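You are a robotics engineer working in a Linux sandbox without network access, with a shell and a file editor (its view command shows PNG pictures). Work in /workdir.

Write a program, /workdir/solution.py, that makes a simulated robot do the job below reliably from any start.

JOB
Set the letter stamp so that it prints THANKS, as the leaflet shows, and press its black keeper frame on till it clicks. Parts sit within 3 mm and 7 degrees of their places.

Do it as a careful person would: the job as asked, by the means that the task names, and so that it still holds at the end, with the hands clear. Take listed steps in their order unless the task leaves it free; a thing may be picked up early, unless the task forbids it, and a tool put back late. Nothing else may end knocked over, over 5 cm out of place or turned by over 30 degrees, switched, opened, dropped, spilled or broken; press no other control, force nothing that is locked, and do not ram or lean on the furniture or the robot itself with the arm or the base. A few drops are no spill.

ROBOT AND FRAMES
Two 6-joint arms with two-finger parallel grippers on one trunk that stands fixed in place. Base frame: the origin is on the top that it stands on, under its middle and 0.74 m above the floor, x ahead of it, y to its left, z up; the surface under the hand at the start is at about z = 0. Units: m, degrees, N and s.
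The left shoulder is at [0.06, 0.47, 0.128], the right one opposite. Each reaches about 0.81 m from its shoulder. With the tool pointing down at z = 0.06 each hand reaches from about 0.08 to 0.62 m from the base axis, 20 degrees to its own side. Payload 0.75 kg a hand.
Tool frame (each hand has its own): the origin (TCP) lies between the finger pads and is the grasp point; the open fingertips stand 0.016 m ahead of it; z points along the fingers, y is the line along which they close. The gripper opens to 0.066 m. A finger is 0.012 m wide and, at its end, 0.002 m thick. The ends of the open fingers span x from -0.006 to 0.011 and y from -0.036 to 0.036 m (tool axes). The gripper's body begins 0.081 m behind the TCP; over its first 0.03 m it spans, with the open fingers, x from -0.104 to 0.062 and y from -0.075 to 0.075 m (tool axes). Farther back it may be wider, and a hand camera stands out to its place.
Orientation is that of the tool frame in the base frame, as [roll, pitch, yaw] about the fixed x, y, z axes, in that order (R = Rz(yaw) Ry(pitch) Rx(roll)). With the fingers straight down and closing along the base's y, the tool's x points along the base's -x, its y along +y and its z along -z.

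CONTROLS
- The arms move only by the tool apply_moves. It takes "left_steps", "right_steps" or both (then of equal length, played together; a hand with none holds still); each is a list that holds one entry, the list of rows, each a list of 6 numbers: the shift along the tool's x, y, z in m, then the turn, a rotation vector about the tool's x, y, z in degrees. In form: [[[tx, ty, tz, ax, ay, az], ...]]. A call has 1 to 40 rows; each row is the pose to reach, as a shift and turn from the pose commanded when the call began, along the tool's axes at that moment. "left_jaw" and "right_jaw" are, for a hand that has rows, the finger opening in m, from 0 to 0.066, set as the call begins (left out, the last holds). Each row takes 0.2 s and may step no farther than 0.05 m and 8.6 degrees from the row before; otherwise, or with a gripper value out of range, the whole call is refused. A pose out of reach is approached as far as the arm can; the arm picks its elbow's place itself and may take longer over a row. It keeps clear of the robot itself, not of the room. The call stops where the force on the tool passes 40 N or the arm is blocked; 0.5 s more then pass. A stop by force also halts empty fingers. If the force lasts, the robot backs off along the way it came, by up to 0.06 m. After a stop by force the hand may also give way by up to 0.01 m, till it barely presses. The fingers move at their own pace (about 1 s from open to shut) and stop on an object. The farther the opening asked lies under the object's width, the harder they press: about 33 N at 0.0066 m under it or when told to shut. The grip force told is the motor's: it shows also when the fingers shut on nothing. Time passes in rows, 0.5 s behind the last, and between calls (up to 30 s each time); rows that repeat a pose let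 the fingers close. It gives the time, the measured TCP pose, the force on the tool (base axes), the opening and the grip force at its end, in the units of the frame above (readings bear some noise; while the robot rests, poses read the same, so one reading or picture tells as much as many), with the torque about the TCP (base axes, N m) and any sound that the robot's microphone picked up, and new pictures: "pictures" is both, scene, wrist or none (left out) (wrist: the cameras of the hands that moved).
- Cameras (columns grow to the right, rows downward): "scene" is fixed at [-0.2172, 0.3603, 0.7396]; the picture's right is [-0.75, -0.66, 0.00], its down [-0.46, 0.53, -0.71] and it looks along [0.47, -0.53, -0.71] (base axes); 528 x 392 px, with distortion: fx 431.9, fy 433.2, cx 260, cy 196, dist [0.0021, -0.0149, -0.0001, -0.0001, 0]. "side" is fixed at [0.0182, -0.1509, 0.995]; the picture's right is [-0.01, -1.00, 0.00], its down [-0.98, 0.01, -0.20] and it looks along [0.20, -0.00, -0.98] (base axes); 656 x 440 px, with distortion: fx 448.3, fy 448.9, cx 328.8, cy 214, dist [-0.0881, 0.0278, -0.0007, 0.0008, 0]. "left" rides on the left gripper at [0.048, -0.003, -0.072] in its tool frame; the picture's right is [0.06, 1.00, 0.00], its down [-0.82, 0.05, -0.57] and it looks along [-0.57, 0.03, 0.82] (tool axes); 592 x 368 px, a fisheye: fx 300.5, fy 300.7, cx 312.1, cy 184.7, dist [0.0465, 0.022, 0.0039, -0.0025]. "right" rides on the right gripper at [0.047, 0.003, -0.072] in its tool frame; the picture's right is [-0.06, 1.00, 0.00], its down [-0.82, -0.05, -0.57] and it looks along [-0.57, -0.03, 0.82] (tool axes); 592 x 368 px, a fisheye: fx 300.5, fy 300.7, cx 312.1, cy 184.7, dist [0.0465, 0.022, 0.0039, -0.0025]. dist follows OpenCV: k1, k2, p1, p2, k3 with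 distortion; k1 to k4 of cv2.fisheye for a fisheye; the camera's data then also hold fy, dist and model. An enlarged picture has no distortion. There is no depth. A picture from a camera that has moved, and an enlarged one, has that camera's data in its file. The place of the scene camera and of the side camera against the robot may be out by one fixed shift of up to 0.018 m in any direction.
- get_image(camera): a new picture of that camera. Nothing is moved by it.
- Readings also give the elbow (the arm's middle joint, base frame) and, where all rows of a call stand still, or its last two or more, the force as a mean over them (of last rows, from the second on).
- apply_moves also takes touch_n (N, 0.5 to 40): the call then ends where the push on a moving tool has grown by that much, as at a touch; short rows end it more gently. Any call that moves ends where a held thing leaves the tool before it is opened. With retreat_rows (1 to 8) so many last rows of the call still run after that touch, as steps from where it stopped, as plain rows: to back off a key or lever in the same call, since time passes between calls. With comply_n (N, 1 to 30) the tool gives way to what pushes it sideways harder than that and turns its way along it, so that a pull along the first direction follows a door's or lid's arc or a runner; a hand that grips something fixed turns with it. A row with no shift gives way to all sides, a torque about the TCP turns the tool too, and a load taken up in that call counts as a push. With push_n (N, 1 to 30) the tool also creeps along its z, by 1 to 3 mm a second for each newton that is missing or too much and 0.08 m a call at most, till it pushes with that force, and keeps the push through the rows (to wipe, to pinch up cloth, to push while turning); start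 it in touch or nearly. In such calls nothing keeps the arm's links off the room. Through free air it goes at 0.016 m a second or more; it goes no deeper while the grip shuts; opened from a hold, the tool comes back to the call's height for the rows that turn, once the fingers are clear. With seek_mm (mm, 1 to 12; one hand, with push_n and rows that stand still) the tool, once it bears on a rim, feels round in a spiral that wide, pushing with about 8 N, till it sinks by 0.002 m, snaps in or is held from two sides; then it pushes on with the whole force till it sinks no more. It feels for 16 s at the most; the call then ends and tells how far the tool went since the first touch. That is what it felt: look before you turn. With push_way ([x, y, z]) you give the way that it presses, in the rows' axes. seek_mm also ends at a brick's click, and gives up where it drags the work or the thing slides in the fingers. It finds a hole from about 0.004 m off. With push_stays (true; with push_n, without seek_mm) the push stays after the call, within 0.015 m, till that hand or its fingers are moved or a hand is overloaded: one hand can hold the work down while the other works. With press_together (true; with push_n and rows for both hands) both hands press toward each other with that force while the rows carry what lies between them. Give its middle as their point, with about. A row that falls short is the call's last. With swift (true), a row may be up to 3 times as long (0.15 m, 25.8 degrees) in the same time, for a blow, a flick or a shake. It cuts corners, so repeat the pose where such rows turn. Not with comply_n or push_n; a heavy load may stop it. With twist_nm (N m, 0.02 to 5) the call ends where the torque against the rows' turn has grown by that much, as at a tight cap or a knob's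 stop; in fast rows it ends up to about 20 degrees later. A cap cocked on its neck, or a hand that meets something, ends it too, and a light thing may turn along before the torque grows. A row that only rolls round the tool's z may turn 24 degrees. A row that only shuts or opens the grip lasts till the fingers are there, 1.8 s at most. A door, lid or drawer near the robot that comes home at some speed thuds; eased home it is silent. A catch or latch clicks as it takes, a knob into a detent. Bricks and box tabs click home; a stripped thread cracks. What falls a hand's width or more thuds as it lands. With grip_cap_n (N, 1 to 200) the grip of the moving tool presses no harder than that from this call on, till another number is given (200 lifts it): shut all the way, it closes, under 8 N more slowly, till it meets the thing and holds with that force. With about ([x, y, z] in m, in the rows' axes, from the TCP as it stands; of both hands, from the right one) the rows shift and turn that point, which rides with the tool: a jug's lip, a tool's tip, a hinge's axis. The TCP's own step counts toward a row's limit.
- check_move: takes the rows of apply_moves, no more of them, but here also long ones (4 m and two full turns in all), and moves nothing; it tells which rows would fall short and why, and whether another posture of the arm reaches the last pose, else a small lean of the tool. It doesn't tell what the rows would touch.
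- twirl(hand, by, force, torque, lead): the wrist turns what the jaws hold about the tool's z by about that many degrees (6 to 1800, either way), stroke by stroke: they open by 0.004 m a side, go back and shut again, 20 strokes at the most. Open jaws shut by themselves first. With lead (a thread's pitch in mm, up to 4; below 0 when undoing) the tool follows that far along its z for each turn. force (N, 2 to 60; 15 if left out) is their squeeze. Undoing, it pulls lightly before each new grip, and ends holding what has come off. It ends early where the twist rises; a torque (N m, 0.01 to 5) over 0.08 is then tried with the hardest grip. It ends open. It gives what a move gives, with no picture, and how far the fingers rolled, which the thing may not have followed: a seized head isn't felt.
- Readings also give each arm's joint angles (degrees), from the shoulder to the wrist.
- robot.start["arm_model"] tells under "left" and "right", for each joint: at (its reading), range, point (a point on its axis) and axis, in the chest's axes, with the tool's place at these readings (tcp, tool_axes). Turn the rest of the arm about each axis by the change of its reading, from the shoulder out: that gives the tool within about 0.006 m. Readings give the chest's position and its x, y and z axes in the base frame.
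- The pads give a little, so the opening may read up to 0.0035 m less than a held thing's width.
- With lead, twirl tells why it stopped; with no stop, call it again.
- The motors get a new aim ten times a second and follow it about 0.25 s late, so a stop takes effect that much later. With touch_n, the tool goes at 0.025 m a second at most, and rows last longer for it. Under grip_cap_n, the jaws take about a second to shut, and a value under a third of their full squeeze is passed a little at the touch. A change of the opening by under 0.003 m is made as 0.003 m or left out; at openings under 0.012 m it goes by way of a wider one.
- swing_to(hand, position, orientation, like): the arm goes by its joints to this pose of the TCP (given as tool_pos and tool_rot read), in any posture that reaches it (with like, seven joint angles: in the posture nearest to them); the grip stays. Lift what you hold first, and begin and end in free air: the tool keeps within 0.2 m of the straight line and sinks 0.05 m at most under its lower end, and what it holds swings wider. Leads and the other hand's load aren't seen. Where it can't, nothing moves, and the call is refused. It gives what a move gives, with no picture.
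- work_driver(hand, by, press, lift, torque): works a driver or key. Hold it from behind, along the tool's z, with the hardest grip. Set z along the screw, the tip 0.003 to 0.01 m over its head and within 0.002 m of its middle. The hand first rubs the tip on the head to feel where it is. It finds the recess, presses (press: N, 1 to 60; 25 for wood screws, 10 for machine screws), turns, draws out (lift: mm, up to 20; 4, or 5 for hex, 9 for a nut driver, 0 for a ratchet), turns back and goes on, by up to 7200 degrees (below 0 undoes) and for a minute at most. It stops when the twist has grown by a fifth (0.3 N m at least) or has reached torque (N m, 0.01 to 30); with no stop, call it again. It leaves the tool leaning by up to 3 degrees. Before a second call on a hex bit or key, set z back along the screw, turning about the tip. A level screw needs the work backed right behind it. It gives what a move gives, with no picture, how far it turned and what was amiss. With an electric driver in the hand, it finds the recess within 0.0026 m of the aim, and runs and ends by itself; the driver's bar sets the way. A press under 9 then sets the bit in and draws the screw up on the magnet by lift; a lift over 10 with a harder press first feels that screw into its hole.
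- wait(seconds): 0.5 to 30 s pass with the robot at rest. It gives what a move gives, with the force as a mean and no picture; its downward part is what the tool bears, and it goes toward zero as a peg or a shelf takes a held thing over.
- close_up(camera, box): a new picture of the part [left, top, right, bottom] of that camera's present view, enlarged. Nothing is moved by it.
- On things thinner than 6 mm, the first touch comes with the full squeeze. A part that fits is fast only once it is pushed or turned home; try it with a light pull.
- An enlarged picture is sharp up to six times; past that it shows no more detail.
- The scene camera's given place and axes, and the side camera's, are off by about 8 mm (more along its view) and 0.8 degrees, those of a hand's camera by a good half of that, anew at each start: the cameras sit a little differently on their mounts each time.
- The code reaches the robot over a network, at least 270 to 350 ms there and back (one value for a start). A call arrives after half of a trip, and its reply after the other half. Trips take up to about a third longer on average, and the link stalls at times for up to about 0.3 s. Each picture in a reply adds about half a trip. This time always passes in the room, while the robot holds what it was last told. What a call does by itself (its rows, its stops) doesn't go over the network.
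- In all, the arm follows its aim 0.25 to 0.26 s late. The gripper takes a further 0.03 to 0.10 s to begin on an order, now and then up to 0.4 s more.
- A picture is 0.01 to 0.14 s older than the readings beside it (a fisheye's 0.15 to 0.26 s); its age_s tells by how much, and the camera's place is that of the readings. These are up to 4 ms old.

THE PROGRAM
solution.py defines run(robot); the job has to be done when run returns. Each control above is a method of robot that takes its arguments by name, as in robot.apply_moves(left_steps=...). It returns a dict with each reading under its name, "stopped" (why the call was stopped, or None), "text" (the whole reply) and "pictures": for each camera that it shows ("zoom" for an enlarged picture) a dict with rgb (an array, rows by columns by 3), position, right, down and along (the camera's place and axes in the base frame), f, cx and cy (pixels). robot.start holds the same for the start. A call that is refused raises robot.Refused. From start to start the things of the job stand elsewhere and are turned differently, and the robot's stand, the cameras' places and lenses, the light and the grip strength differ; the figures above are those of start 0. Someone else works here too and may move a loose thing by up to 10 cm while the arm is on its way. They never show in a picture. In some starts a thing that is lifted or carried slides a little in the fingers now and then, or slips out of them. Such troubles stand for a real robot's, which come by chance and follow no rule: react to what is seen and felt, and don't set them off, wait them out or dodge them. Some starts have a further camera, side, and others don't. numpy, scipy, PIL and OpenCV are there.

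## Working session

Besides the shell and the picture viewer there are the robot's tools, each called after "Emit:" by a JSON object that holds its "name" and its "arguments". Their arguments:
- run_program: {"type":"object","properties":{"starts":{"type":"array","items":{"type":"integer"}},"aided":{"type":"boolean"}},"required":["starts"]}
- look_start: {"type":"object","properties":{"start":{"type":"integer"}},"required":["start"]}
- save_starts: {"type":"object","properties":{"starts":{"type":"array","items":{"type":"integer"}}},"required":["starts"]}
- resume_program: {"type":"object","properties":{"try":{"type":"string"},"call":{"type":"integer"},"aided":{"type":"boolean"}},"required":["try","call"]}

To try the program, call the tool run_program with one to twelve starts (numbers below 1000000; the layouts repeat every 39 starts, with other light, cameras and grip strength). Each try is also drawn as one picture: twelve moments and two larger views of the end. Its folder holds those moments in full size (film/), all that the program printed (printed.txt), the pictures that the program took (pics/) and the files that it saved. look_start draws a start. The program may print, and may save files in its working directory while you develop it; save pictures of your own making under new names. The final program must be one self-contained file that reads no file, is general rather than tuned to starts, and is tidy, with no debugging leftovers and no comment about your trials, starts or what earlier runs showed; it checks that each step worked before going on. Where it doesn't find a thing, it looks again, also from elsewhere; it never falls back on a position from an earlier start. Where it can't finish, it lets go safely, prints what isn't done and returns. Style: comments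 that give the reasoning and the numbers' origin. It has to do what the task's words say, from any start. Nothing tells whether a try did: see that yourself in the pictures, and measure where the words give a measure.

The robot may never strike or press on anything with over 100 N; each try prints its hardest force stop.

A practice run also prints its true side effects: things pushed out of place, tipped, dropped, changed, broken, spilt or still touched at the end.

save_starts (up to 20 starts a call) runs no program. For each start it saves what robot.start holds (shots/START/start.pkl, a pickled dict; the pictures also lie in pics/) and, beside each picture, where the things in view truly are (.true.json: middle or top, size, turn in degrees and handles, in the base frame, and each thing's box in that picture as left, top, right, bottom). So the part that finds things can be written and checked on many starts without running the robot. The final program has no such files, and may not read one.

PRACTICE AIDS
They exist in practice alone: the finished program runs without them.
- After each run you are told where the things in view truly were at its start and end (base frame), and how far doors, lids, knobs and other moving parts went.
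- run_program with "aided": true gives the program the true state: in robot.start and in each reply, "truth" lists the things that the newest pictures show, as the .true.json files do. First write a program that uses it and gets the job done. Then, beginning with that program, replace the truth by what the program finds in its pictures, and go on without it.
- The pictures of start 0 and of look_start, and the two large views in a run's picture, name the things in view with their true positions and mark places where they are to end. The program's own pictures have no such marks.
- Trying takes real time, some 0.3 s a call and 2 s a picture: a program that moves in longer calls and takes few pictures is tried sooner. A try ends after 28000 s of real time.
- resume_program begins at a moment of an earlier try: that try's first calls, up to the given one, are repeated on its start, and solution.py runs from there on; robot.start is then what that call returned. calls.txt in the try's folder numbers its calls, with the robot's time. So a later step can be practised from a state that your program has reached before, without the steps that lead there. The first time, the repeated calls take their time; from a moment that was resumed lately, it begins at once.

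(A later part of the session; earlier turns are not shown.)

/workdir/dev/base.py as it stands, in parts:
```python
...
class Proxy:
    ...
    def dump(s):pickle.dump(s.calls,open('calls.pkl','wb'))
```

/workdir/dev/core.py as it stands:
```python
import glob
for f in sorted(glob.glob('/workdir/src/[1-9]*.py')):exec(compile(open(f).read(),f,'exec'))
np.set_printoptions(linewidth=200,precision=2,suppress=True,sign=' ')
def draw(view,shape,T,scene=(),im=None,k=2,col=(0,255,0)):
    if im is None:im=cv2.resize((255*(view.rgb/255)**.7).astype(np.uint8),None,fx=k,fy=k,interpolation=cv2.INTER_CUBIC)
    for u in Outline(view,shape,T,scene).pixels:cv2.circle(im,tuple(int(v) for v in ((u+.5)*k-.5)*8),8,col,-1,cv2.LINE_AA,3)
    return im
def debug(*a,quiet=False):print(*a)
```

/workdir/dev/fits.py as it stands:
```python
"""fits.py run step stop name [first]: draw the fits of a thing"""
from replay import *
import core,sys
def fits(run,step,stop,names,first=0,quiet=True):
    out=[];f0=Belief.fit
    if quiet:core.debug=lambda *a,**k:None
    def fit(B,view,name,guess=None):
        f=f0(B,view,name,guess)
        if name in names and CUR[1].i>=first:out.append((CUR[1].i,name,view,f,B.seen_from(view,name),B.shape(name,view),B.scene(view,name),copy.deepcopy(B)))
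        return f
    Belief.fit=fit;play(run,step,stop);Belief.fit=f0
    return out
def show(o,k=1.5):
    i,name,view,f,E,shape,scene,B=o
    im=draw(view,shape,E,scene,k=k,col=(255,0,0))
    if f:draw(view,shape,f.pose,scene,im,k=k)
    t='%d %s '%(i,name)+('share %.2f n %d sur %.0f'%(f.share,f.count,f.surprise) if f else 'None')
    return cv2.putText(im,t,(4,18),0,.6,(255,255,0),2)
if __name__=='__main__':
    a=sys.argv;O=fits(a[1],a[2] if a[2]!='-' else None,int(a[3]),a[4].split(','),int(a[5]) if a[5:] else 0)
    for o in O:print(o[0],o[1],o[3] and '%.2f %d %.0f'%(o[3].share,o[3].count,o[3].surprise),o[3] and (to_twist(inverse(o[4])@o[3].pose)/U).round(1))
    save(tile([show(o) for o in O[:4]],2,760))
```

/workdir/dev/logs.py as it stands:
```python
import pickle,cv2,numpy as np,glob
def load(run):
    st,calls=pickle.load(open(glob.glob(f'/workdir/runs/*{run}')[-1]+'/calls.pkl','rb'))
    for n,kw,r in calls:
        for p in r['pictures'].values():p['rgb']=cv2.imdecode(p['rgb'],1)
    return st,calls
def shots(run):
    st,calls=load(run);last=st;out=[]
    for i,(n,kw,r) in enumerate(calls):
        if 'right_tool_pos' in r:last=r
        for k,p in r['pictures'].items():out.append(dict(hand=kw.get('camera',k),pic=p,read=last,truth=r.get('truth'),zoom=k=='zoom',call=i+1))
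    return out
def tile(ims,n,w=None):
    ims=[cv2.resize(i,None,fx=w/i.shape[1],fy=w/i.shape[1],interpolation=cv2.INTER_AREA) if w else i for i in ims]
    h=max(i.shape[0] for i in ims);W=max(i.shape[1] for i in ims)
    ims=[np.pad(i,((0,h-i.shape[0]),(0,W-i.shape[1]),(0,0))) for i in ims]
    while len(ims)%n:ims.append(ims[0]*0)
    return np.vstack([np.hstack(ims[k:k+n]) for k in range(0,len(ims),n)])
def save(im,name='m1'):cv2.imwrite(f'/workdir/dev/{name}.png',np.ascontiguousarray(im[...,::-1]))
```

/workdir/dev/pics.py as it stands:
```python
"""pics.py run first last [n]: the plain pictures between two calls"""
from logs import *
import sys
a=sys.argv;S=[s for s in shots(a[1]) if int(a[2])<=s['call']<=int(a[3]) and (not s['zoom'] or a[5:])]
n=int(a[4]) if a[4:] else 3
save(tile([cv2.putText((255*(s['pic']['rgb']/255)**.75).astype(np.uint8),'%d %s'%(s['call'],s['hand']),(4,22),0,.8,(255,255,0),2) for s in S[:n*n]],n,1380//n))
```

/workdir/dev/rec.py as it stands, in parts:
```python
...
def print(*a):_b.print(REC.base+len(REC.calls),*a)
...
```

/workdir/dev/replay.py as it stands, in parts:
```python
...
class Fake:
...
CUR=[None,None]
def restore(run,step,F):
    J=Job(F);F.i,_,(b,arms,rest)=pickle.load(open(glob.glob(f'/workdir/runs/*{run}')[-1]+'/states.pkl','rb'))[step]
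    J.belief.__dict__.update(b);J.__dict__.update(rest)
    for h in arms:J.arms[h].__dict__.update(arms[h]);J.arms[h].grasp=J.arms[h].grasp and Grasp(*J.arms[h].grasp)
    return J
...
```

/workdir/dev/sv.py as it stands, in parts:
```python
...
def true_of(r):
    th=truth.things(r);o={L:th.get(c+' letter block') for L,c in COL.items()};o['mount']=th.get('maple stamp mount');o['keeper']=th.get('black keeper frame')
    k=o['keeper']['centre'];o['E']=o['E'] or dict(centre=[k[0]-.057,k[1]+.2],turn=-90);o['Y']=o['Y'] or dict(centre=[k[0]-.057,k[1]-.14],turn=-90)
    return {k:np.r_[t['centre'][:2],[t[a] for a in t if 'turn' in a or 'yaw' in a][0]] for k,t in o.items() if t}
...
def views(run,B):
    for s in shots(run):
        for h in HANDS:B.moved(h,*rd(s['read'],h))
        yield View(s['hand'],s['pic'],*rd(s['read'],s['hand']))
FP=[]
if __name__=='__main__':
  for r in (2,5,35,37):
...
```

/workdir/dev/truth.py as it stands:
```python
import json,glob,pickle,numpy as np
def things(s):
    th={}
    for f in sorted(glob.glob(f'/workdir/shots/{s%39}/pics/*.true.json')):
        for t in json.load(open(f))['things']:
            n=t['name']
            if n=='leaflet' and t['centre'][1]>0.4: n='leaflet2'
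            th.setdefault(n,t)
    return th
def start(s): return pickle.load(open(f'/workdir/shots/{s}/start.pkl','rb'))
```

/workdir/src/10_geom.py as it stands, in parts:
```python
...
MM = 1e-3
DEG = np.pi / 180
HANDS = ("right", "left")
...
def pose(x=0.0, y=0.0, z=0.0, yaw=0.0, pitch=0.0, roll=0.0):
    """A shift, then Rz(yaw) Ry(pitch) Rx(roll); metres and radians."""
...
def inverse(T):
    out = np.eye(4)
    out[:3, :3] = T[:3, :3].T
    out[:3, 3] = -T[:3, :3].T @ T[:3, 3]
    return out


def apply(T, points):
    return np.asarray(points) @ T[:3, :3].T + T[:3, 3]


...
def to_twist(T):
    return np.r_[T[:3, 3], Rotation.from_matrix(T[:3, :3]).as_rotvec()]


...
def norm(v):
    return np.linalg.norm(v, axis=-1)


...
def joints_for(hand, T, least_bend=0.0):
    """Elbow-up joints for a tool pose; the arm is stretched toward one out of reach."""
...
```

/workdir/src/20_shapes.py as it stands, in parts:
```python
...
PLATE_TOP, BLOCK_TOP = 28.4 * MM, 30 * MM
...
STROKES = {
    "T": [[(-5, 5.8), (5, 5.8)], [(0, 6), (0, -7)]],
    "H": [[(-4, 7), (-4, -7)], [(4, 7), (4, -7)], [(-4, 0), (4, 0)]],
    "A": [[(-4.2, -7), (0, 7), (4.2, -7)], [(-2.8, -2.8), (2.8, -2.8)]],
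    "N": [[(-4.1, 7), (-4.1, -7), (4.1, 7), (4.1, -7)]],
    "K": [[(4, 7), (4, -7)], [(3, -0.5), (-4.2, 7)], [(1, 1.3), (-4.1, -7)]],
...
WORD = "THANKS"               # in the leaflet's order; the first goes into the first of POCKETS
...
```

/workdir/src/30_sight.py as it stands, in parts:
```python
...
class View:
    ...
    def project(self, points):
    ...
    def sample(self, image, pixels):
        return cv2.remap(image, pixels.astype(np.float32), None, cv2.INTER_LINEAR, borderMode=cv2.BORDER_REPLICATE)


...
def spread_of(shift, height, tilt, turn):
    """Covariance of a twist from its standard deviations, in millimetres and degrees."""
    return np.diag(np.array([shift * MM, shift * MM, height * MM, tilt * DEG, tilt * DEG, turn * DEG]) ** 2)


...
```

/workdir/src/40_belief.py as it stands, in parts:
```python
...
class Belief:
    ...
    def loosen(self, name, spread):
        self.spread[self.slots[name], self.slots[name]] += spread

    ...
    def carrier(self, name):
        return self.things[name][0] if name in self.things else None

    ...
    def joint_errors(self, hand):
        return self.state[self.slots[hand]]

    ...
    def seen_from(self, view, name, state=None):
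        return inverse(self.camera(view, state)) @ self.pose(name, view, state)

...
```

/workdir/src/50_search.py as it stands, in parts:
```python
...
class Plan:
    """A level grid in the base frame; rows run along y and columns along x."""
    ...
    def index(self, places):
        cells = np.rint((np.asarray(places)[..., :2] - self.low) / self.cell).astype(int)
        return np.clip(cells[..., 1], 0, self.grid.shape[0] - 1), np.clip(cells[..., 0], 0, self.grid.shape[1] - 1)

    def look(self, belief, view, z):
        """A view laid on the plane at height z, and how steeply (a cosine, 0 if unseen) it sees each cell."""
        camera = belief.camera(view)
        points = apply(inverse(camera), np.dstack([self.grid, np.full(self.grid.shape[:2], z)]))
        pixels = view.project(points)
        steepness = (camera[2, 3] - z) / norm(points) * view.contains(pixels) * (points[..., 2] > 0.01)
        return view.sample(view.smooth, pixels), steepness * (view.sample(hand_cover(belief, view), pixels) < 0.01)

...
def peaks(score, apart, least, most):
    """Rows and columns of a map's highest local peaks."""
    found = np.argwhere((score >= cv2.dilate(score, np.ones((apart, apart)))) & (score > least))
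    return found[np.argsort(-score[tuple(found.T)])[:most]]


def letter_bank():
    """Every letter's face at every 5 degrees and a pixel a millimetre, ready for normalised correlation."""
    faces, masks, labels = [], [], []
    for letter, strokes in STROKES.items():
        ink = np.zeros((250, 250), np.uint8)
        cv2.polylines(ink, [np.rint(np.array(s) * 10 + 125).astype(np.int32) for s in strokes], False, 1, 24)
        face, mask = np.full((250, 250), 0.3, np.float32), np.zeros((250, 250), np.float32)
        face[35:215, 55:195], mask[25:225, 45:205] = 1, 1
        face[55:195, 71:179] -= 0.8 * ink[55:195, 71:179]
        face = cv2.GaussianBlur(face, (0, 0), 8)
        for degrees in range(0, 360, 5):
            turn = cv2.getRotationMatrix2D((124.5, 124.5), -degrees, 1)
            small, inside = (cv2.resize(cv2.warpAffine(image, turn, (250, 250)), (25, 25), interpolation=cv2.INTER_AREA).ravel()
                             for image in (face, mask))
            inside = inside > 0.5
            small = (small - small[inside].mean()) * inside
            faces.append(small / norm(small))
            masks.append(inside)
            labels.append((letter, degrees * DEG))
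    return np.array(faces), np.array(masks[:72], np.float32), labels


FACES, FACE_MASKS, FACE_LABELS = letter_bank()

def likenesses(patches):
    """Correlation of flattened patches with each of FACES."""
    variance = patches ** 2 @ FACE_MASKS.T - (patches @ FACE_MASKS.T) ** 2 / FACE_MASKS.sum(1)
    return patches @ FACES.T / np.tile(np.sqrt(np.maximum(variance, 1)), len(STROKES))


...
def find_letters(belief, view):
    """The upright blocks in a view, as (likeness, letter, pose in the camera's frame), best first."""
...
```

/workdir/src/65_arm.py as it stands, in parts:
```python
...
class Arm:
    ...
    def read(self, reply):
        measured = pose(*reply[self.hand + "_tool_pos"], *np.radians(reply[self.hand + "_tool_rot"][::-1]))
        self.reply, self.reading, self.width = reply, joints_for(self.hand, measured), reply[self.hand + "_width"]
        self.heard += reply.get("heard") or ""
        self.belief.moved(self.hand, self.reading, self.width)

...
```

View /workdir/dev/m1.png

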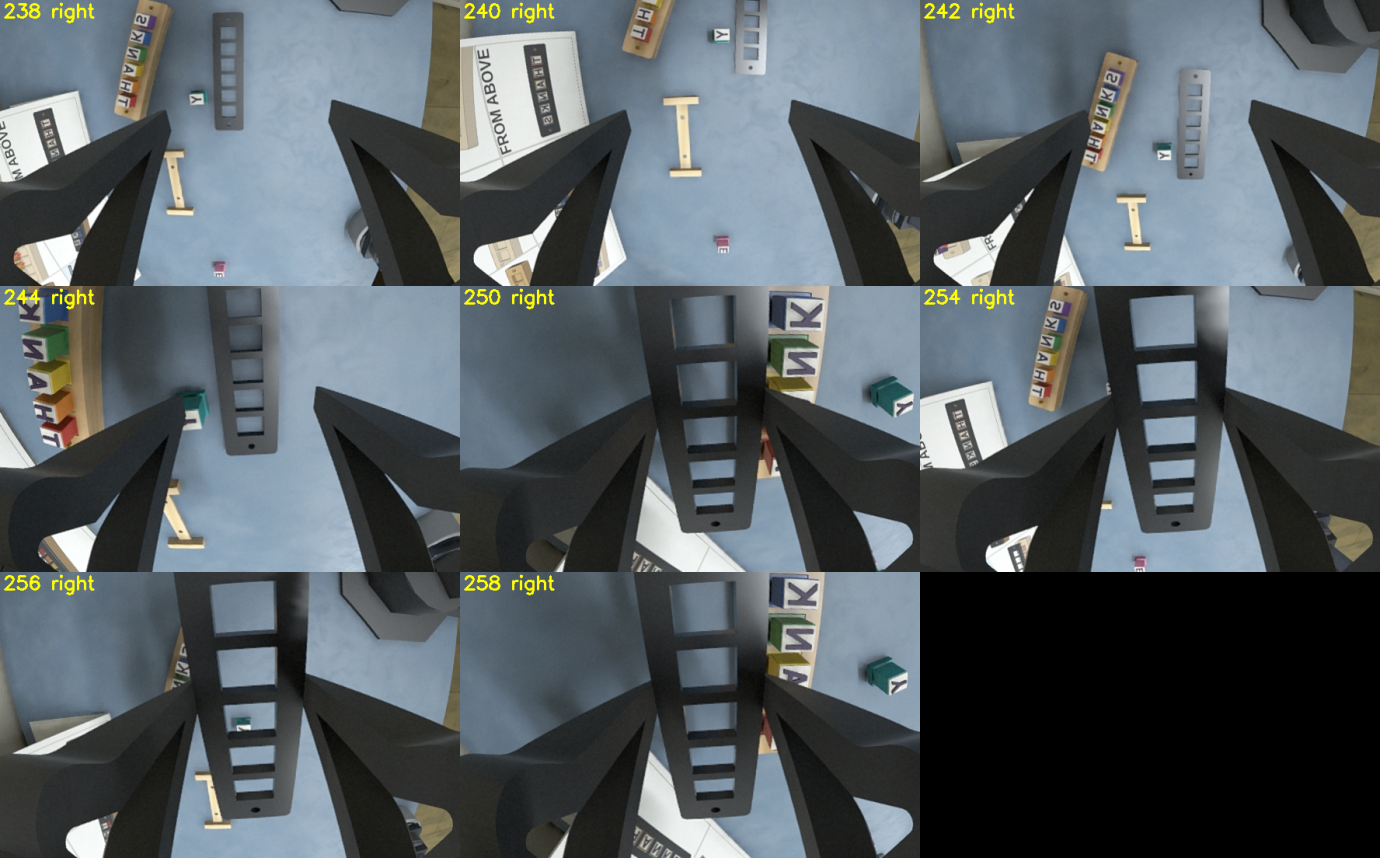

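```bash
cd /workdir/dev && cat > /tmp/a.py <<'E'
import sys;sys.path.insert(0,'/workdir/dev')
from fits import *
for run,stop in (('016_start47',232),('016_start41',235),('016_start51',304)):
    O=fits(run,'keeper',stop,['keeper']);last=0;out=[];F=CUR[1]
    for i,name,view,f,E,shape,scene,B in O:
        if i==last or B.carrier('keeper') not in HANDS:continue
        last=i;B.loosen('keeper',spread_of(3,4,8,2));f=B.fit(view,'keeper')
        T=inverse(B.seen_from(view,view.hand))@f.pose
        out.append('%d t%.0f w%.1f x%.1f z%.1f p%.1f'%(i,F.calls[i-2][2]['clock'],view.width/MM,T[0,3]/MM,T[2,3]/MM,np.arcsin(T[0,2])/DEG))
    print(run,' | '.join(out), F.calls[i-2][2][view.hand+'_grip_force'])
E
python3 /tmp/a.py | grep -v "^keeper:"
```

```text
016_start47 179 t444 w40.9 x5.0 z14.0 p0.4 | 184 t455 w40.9 x5.0 z14.0 p0.4 | 190 t469 w40.9 x4.9 z16.0 p0.5 | 196 t483 w40.9 x4.9 z16.0 p0.5 | 199 t488 w40.9 x4.9 z16.0 p0.5 | 205 t502 w40.9 x4.9 z16.0 p0.5 | 210 t513 w40.9 x4.8 z19.8 p0.7 | 214 t518 w40.9 x4.8 z19.8 p0.7 | 218 t527 w40.9 x4.8 z19.8 p0.7 | 224 t540 w40.9 x4.8 z19.8 p0.7 | 228 t549 w40.9 x4.8 z19.8 p0.7 | 231 t554 w40.9 x4.8 z19.8 p0.7 28.8
016_start41 204 t516 w40.7 x1.9 z13.9 p20.3 | 210 t530 w40.7 x0.7 z17.2 p19.7 | 214 t535 w40.7 x0.7 z17.2 p19.7 | 220 t550 w40.7 x0.7 z17.2 p19.7 | 226 t562 w40.7 x0.6 z17.3 p19.7 | 230 t570 w40.7 x0.7 z17.2 p19.7 32.9
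016_start51 253 t682 w40.9 x2.0 z13.0 p30.4 | 258 t694 w40.9 x2.1 z12.9 p30.4 | 264 t712 w40.9 x2.0 z13.0 p30.4 | 268 t720 w40.9 x2.0 z13.0 p30.4 | 274 t738 w40.9 x2.0 z13.0 p30.4 | 278 t747 w40.9 x2.0 z13.0 p30.4 | 284 t765 w40.9 x2.0 z13.1 p30.4 | 288 t773 w40.9 x2.1 z13.0 p30.5 | 294 t791 w40.9 x2.0 z13.1 p30.4 | 300 t806 w40.9 x2.0 z13.0 p30.4 | 303 t811 w40.9 x2.1 z13.1 p30.5 32.5
```

```bash
cd /workdir/dev && cat > /tmp/a.py <<'E'
import sys;sys.path.insert(0,'/workdir/dev')
from fits import *
O=fits('016_start56','S',258,['S'],quiet=False)
for o in O:print(o[0],o[3] and '%.2f %d %.0f'%(o[3].share,o[3].count,o[3].surprise))
J,F=CUR
for i in list(range(224,230))+list(range(252,259)):
    n,k,r=F.calls[i];h='left' if 'left_steps' in k else 'right'
    print(i+1,n,h,len(k.get(h+'_steps',[[]])[0]),r.get('left_tool_pos'),r.get('left_joint angles'),r.get('stopped'))
A=J.arms['left'];print(A.reading/DEG,J.belief.joint_errors('left')/DEG,joints_for('left',A.pose)/DEG)
print({n:J.belief.pose(n)[:2,3].round(3) for n in J.belief.things})
E
python3 /tmp/a.py; python3 pics.py 016_start56 227 258
```

```text
S left 5.7 [ 0.15  0.  ]
S: S is not where it was
S left 6.4 [ 0.15  0.  ]
228 0.69 46 2
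257 0.61 45 7
225 apply_moves left 1 [0.097, 0.22, 0.0833] [73.6, -11.3, 0.0, 132.2, 11.5, 61.5, -126.6] None
226 close_up right 0 None None None
227 apply_moves left 24 [0.4354, -0.0237, 0.094] [53.4, 44.1, 0.0, 50.0, -2.3, 65.4, -164.5] None
228 apply_moves left 1 [0.4355, -0.0239, 0.0941] [53.4, 44.1, 0.0, 50.0, -2.3, 65.4, -164.5] None
229 apply_moves left 35 [0.2963, 0.3697, 0.2523] [20.3, -19.9, 0.0, 105.9, 3.4, 93.0, -70.8] None
230 apply_moves right 18 [0.2959, 0.3697, 0.252] [20.4, -20.0, 0.0, 106.0, 3.4, 93.0, -70.8] None
253 apply_moves right 19 [0.2976, 0.3676, 0.2485] [20.6, -19.7, 0.0, 106.3, 3.6, 92.3, -70.7] None
254 apply_moves right 1 [0.2975, 0.3676, 0.2484] [20.6, -19.7, 0.0, 106.4, 3.6, 92.3, -70.7] None
255 apply_moves right 21 [0.2971, 0.3677, 0.2485] [20.6, -19.7, 0.0, 106.4, 3.6, 92.3, -70.7] None
256 apply_moves left 35 [0.4275, -0.0286, 0.0919] [54.4, 44.3, 0.0, 49.8, -2.5, 65.9, -162.9] None
257 apply_moves left 1 [0.4278, -0.0289, 0.0919] [54.3, 44.4, 0.0, 49.7, -2.5, 66.0, -162.9] None
258 apply_moves left 12 [0.4325, -0.0237, 0.0179] [53.8, 47.8, 0.0, 57.6, -3.1, 55.0, -161.1] None
259 apply_moves right 5 [0.4325, -0.0238, 0.018] [53.8, 47.8, 0.0, 57.5, -3.1, 55.1, -161.1] None
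[-53.78  47.76  57.57   3.06  55.13 161.12] [-0.05 -1.24  0.38  3.81  1.4  -0.95] [-53.83  46.52  57.95   6.87  56.54 160.17]
{'A': array([ 0.15,  0.22]), 'E': array([ 0.31,  0.15]), 'Y': array([ 0.32, -0.19]), 'N': array([ 0.13,  0.22]), 'H': array([ 0.17,  0.21]), 'T': array([ 0.19,  0.2 ]), 'mount': array([ 0.14,  0.22]), 'keeper': array([ 0.37, -0.05]), 'S': array([ 0.45, -0.02]), 'K': array([ 0.11,  0.23])}
```

View /workdir/dev/m1.png

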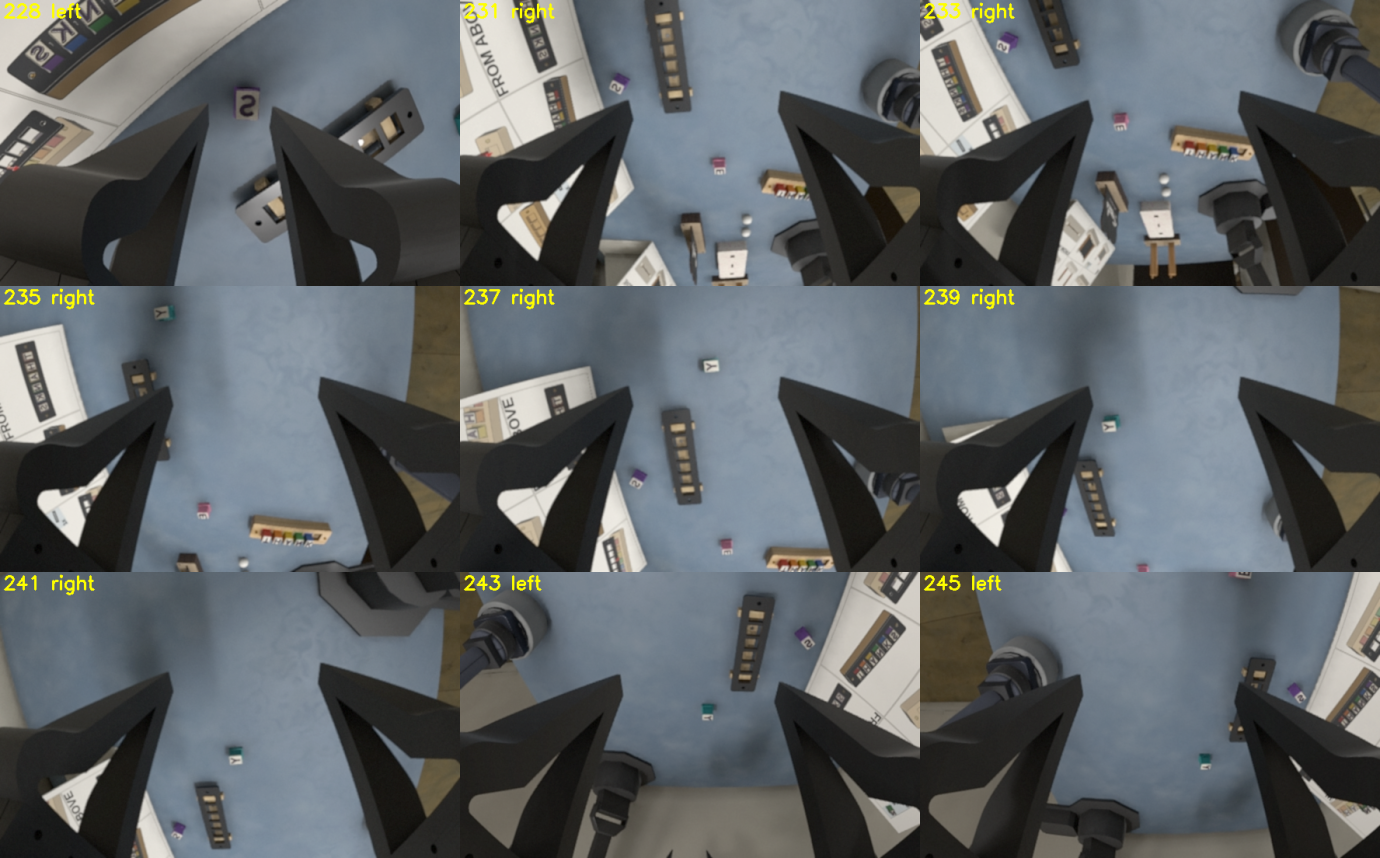

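```bash
cd /workdir/dev && cat > lstat.py <<'E'
"""collect the rectified patches round every blob in the recorded surveys, labelled by truth"""
from replay import *
import core,sys,os
core.debug=lambda *a,**k:None
def collect(run):
    s=int(run.split('start')[1]);tr=true_of(s)
    F=Fake(run);J=restore(run,'T',F);B=J.belief;out=[]
    V=[v for v,_ in zip(views(run,copy.deepcopy(B)),range(11))]
    known={n:B.pose(n) for n in B.things if n in STROKES}
    for k,v in enumerate(V):
        camera=B.camera(v);height=camera[2,3]-PLATE_TOP
        plan=Plan(camera[:2,3]-1.2*height,camera[:2,3]+1.2*height,MM)
        image,steep=plan.look(B,v,(PLATE_TOP+BLOCK_TOP)/2);white=image.min(2)
        usable=cv2.erode((steep>0.62).astype(np.uint8),np.ones((17,17)),borderValue=0)
        usable[:16],usable[-16:],usable[:,:16],usable[:,-16:]=0,0,0,0
        plates=cv2.morphologyEx(white,cv2.MORPH_CLOSE,np.ones((5,5)))
        blobs=(cv2.GaussianBlur(plates,(0,0),5)-cv2.GaussianBlur(plates,(0,0),12))*usable
        for r,c in peaks(blobs,15,3,40):
            p=plan.grid[r,c];L=min(known,key=lambda n:norm(known[n][:2,3]-p));d=norm(known[L][:2,3]-p)
            out.append((run,k,L if d<.009 else '?' if d<.03 else '-',tr[L][2] if L in tr else 0,image[r-16:r+17,c-16:c+17].copy(),steep[r,c],p))
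    return out
if __name__=='__main__':
    D=pickle.load(open('patches.pkl','rb')) if os.path.exists('patches.pkl') else {}
    for r in sys.argv[1:]:
        if r not in D:D[r]=collect(r)
    pickle.dump(D,open('patches.pkl','wb'));print({r:len(v) for r,v in D.items()})
E
sed -i "s/J.arms\[h\].grasp=J.arms\[h\].grasp and/J.arms[h].grasp=J.arms[h].grasp and/" replay.py
python3 lstat.py 012_start9 013_start9 014_start9 015_start1 016_start39 016_start41 016_start43 016_start47 016_start51 016_start56
cat > /tmp/a.py <<'E'
import sys;sys.path.insert(0,'/workdir/dev')
from sv import *
import core,inspect
D=[p for v in pickle.load(open('patches.pkl','rb')).values() for p in v]
src=open('/workdir/src/50_search.py').read();src=src[src.index('def letter_bank'):src.index('FACES, FACE_MASKS')]
def test(tag,src,pre=lambda im:im.min(2)):
    g=dict(vars(core));exec(src,g);core.FACES,core.FACE_MASKS,_=g['letter_bank']()
    R=[]
    for run,k,L,yaw,im,st,p in D:
        lk=likenesses(np.lib.stride_tricks.sliding_window_view(pre(im),(25,25)).reshape(81,-1)).max(0);b=lk.argmax()
        R.append((L,FACE_LABELS[b][0],lk[b],run))
    t=np.array([r[2] for r in R if r[0]==r[1]]);w=sorted([(round(float(r[2]),2),r[0],r[1]) for r in R if r[0] not in('-','?',r[1])])[::-1];f=sorted([round(float(r[2]),2) for r in R if r[0]=='-'])[::-1]
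    print(tag,len(t),np.percentile(t,[2,10,25,50]).round(2),'S',np.percentile([r[2] for r in R if r[0]==r[1]=='S'],[10,50]).round(2),'wrong',len(w),w[:3],'false',f[:4])
if __name__=='__main__':
  for b in (8,11,14):test(b,src.replace('(0, 0), 8)','(0, 0), %d)'%b))
E
python3 /tmp/a.py
```

```text
Traceback (most recent call last):
  File "/workdir/dev/lstat.py", line 25, in <module>
    if r not in D:D[r]=collect(r)
                       ~~~~~~~^^^
  File "/workdir/dev/lstat.py", line 7, in collect
    F=Fake(run);J=restore(run,'T',F);B=J.belief;out=[]
                  ~~~~~~~^^^^^^^^^^^
  File "/workdir/dev/replay.py", line 16, in restore
    J=Job(F);F.i,_,(b,arms,rest)=pickle.load(open(glob.glob(f'/workdir/runs/*{run}')[-1]+'/states.pkl','rb'))[step]
                                             ~~~~^^^^^^^^^^^^^^^^^^^^^^^^^^^^^^^^^^^^^^^^^^^^^^^^^^^^^^^^^^^
FileNotFoundError: [Errno 2] No such file or directory: '/workdir/runs/012_start9/states.pkl'
Traceback (most recent call last):
  File "/tmp/a.py", line 4, in <module>
    D=[p for v in pickle.load(open('patches.pkl','rb')).values() for p in v]
                              ~~~~^^^^^^^^^^^^^^^^^^^^
FileNotFoundError: [Errno 2] No such file or directory: 'patches.pkl'
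```

```bash
cd /workdir/dev && python3 lstat.py 014_start9 015_start1 016_start39 016_start41 016_start43 016_start47 016_start51 016_start56 && python3 /tmp/a.py
```

```text
Traceback (most recent call last):
  File "/workdir/dev/lstat.py", line 25, in <module>
    if r not in D:D[r]=collect(r)
                       ~~~~~~~^^^
  File "/workdir/dev/lstat.py", line 7, in collect
    F=Fake(run);J=restore(run,'T',F);B=J.belief;out=[]
                  ~~~~~~~^^^^^^^^^^^
  File "/workdir/dev/replay.py", line 16, in restore
    J=Job(F);F.i,_,(b,arms,rest)=pickle.load(open(glob.glob(f'/workdir/runs/*{run}')[-1]+'/states.pkl','rb'))[step]
                                             ~~~~^^^^^^^^^^^^^^^^^^^^^^^^^^^^^^^^^^^^^^^^^^^^^^^^^^^^^^^^^^^
FileNotFoundError: [Errno 2] No such file or directory: '/workdir/runs/014_start9/states.pkl'
```

```bash
cd /workdir/dev && python3 lstat.py 015_start1 016_start39 016_start41 016_start43 016_start47 016_start51 016_start56 && python3 /tmp/a.py
```

```text
{'015_start1': 440, '016_start39': 440, '016_start41': 440, '016_start43': 440, '016_start47': 440, '016_start51': 440, '016_start56': 440}
8 281 [ 0.59  0.67  0.75  0.84] S [ 0.6   0.75] wrong 28 [(0.72, 'A', 'Y'), (0.71, 'Y', 'A'), (0.68, 'A', 'Y')] false [0.73, 0.72, 0.7, 0.7]
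11 285 [ 0.62  0.71  0.79  0.87] S [ 0.62  0.78] wrong 24 [(0.76, 'Y', 'A'), (0.76, 'A', 'Y'), (0.72, 'A', 'Y')] false [0.79, 0.79, 0.76, 0.75]
14 280 [ 0.66  0.72  0.79  0.87] S [ 0.67  0.79] wrong 29 [(0.91, 'Y', 'A'), (0.79, 'Y', 'A'), (0.78, 'A', 'Y')] false [0.84, 0.84, 0.83, 0.82]
```

```bash
cd /workdir/dev && cat > /tmp/b.py <<'E'
import sys;sys.path.insert(0,'/workdir/dev')
from fits import *
rows=[[],[],[]]
for L in WORD:
    ims=[]
    for run in ('016_start43','016_start47'):
        S=pickle.load(open(glob.glob(f'/workdir/runs/{run}/states.pkl')[0],'rb'));stop=sorted(v[0] for v in S.values() if v[0]>S[L][0])[0]
        O=[o for o in fits(run,L,stop,[L]) if o[3] and o[2].lens.get('model')!='fisheye']
        o=O[-1];g=np.dstack([*(np.mgrid[-125:125,-125:125][::-1]+.5)*.1*MM,np.full((250,250),.0298)])
        ims.append(o[2].sample(o[2].rgb,o[2].project(apply(o[3].pose,g))))
    ink=np.zeros((250,250),np.uint8);cv2.polylines(ink,[np.rint(np.array(s)*10+125).astype(np.int32) for s in STROKES[L]],False,1,24)
    ink[:55]=0;ink[195:]=0;ink[:,:71]=0;ink[:,179:]=0
    for k,im in enumerate(ims):
        im=(255*(im/im.max())**.7).astype(np.uint8);cv2.drawContours(im,cv2.findContours(ink,cv2.RETR_LIST,cv2.CHAIN_APPROX_NONE)[0],-1,(0,255,0),1);cv2.rectangle(im,(55,35),(195,215),(255,0,0));rows[k].append(im[::-1])
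save(np.vstack([np.hstack(r) for r in rows[:2]]))
E
python3 /tmp/b.py >/dev/null
```

```text
(no output)
```

View /workdir/dev/m1.png

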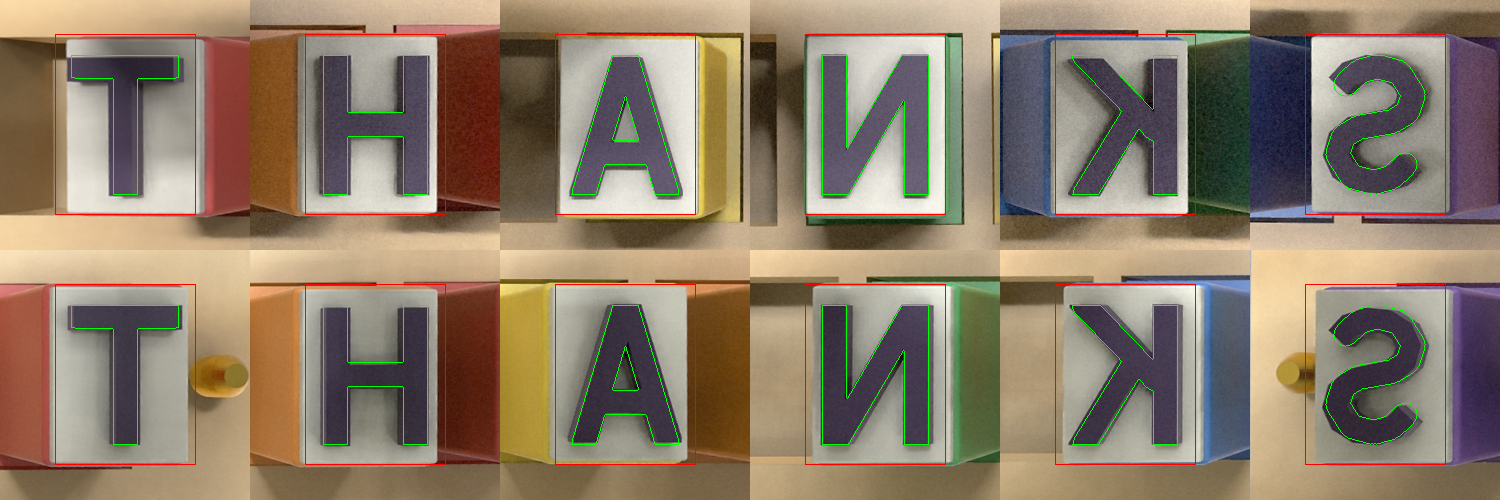

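```bash
cd /workdir/dev && cat > /tmp/c.py <<'E'
import sys;sys.path.insert(0,'/workdir/dev')
from sv import *
import core,itertools
D=[p for v in pickle.load(open('patches.pkl','rb')).values() for p in v]
src0=open('/workdir/src/50_search.py').read();src0=src0[src0.index('def letter_bank'):src0.index('FACES, FACE_MASKS')]
def scores(pre,D):
    R=[]
    for run,k,L,yaw,im,st,p in D:
        lk=likenesses(np.lib.stride_tricks.sliding_window_view(pre(im),(25,25)).reshape(81,-1)).max(0);b=lk.argmax()
        R.append((L,FACE_LABELS[b][0],lk[b],run))
    return R
R=scores(lambda im:im.min(2),D);D=[d for d,r in zip(D,R) if r[0] not in'-?' or r[0]=='-' and r[2]>.55];print(len(D))
def test(blur=11,width=24,ring=1.0,out=.3,pre=0):
    src=src0.replace('(0, 0), 8)','(0, 0), %d)'%blur).replace('False, 1, 24','False, 1, %d'%width).replace('0.3, np.f','%f, np.f'%out)
    r=int(ring*10);src=src.replace('mask[25:225, 45:205]','mask[%d:%d,%d:%d]'%(35-r,215+r,55-r,195+r))
    g=dict(vars(core));exec(src,g);core.FACES,core.FACE_MASKS,_=g['letter_bank']()
    R=scores([lambda im:im.min(2),lambda im:np.maximum(2*im.min(2)-im.max(2),0),lambda im:im[...,0].copy(),lambda im:im.mean(2),lambda im:im[...,:2].min(2)][pre],D)
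    t=np.array([r[2] for r in R if r[0]==r[1]]);w=sorted([round(float(r[2]),2) for r in R if r[0] not in('-','?',r[1])])[::-1];f=sorted([round(float(r[2]),2) for r in R if r[0]=='-'])[::-1]
    print(blur,width,ring,out,pre,'|',len(t),np.percentile(t,[10,25,50]).round(2),'S',np.percentile([r[2] for r in R if r[0]==r[1]=='S'],[10,50]).round(2),'wrong',len(w),w[:3],'false',f[:3],'over',(t>max(f[0],w[1])+.03).sum(),flush=True)
if __name__=='__main__':
  for a in [{},dict(width=28),dict(ring=0),dict(ring=-.5),dict(ring=2),dict(out=.55),dict(pre=1),dict(pre=2),dict(pre=3),dict(pre=4),dict(ring=0,width=28),dict(ring=0,out=.55)]:test(**a)
E
python3 /tmp/c.py
```

```text
416
11 24 1.0 0.3 0 | 285 [ 0.71  0.79  0.87] S [ 0.62  0.78] wrong 24 [0.76, 0.76, 0.72] false [0.79, 0.79, 0.76] over 186
11 28 1.0 0.3 0 | 281 [ 0.73  0.81  0.89] S [ 0.67  0.81] wrong 28 [0.8, 0.77, 0.77] false [0.75, 0.75, 0.73] over 218
11 24 0 0.3 0 | 279 [ 0.77  0.85  0.91] S [ 0.71  0.82] wrong 30 [0.84, 0.82, 0.81] false [0.85, 0.82, 0.81] over 181
11 24 -0.5 0.3 0 | 278 [ 0.79  0.85  0.92] S [ 0.73  0.84] wrong 31 [0.86, 0.85, 0.83] false [0.85, 0.85, 0.85] over 190
11 24 2 0.3 0 | 284 [ 0.71  0.8   0.87] S [ 0.69  0.83] wrong 25 [0.77, 0.75, 0.68] false [0.82, 0.82, 0.81] over 162
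11 24 1.0 0.55 0 | 277 [ 0.73  0.8   0.87] S [ 0.68  0.8 ] wrong 32 [0.85, 0.82, 0.8] false [0.76, 0.75, 0.74] over 161
11 24 1.0 0.3 1 | 274 [ 0.71  0.79  0.85] S [ 0.68  0.8 ] wrong 35 [0.85, 0.77, 0.74] false [0.81, 0.78, 0.74] over 157
11 24 1.0 0.3 2 | 278 [ 0.67  0.75  0.83] S [ 0.61  0.77] wrong 31 [0.76, 0.74, 0.7] false [0.81, 0.79, 0.78] over 128
11 24 1.0 0.3 3 | 284 [ 0.7   0.77  0.85] S [ 0.61  0.76] wrong 25 [0.75, 0.73, 0.7] false [0.79, 0.79, 0.79] over 170
11 24 1.0 0.3 4 | 285 [ 0.7   0.77  0.85] S [ 0.62  0.79] wrong 24 [0.76, 0.74, 0.73] false [0.81, 0.79, 0.79] over 162
11 28 0 0.3 0 | 278 [ 0.78  0.85  0.92] S [ 0.73  0.84] wrong 31 [0.86, 0.84, 0.82] false [0.85, 0.83, 0.82] over 181
11 24 0 0.55 0 | 276 [ 0.77  0.85  0.91] S [ 0.73  0.83] wrong 33 [0.86, 0.84, 0.82] false [0.85, 0.83, 0.82] over 173
```

```bash
cd /workdir/dev && cat > /tmp/d.py <<'E'
import sys;sys.path.insert(0,'/tmp')
from c import *
for a in [dict(width=31),dict(width=28,blur=9),dict(width=28,blur=13),dict(width=28,ring=1.5),dict(width=30,ring=2,out=.4)]:test(**a)
test(width=28)
R=scores(lambda im:im.min(2),D)
bad=sorted([(r[2],r,d) for r,d in zip(R,D) if r[0]!='-' and (r[0]!=r[1] or r[2]<.78)],key=lambda x:(x[1][0]==x[1][1],-x[0]))
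fp=sorted([(r[2],r,d) for r,d in zip(R,D) if r[0]=='-'],key=lambda x:-x[0])[:14]
save(tile([cv2.putText(cv2.resize(d[4].astype(np.uint8)[::-1],(99,99),interpolation=cv2.INTER_CUBIC),'%s%s %.2f %.1f'%(r[0],r[1],s,d[5]),(1,10),0,.38,(255,255,0)) for s,r,d in bad[:70]+fp],14))
E
python3 /tmp/d.py
```

```text
416
11 31 1.0 0.3 0 | 279 [ 0.74  0.81  0.88] S [ 0.69  0.82] wrong 30 [0.85, 0.82, 0.79] false [0.73, 0.72, 0.71] over 176
9 28 1.0 0.3 0 | 281 [ 0.7   0.78  0.87] S [ 0.64  0.78] wrong 28 [0.77, 0.75, 0.73] false [0.71, 0.71, 0.7] over 211
13 28 1.0 0.3 0 | 283 [ 0.75  0.82  0.89] S [ 0.7   0.83] wrong 26 [0.82, 0.79, 0.77] false [0.79, 0.78, 0.78] over 215
11 28 1.5 0.3 0 | 281 [ 0.71  0.8   0.88] S [ 0.67  0.82] wrong 28 [0.79, 0.79, 0.75] false [0.78, 0.75, 0.74] over 200
11 30 2 0.4 0 | 275 [ 0.75  0.82  0.87] S [ 0.72  0.83] wrong 34 [0.86, 0.84, 0.81] false [0.72, 0.71, 0.7] over 142
11 28 1.0 0.3 0 | 281 [ 0.73  0.81  0.89] S [ 0.67  0.81] wrong 28 [0.8, 0.77, 0.77] false [0.75, 0.75, 0.73] over 218
```

View /workdir/dev/m1.png

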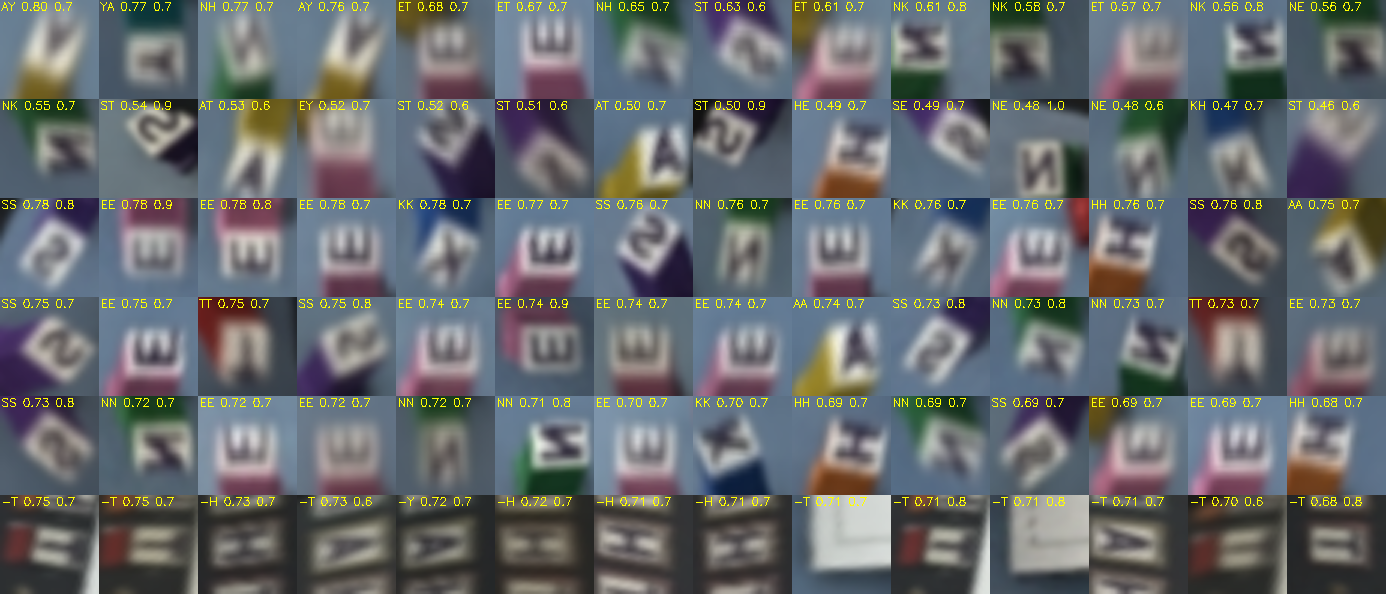

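```bash
cd /workdir/dev && cat > /tmp/a.py <<'E'
import sys;sys.path.insert(0,'/workdir/dev')
from fits import *
O=fits('016_start56','S',258,['S'])
ims=[]
for o in O:
    im=show(o,6);u=o[2].project(o[4][:3,3])*6;ims.append(im[int(u[1])-200:int(u[1])+280,int(u[0])-250:int(u[0])+250])
    view,T=o[2],o[3].pose
    face = np.dstack([*np.mgrid[-12:13, -12:13][::-1] * MM, np.full((25, 25), (PLATE_TOP + BLOCK_TOP) / 2)])
    lk = likenesses(view.sample(view.smooth, view.project(apply(T, face))).min(2).reshape(1, -1))[0]
    print(lk.max(),FACE_LABELS[lk.argmax()],lk[FACE_LABELS.index(('S',0))],[(round(f[0],2),f[1]) for f in find_letters(o[7],view)],(to_twist(inverse(o[4])@T)/U).round(1))
save(tile(ims,2))
J,F=CUR;A=J.arms['left']
from logs import *
print(F.calls[256][1].keys(),F.calls[257][1]['left_steps'][0][-1])
E
python3 /tmp/a.py
```

```text
S: S is not where it was
0.49108678 ('A', 3.141592653589793) 0.14353928 [] [ 3.5 -2.2 -2.4 -0.3 -0.   1.4]
0.5634429 ('S', 0.0) 0.5634429 [] [ -1.4   1.2 -11.9  -0.6  -0.    0.4]
dict_keys(['left_steps', 'pictures']) [-0.031328595732521725, -0.009058309078951277, 0.07590755728961368, 0.6433251396724673, -1.3343323084548728, -0.9392810461819218]
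```

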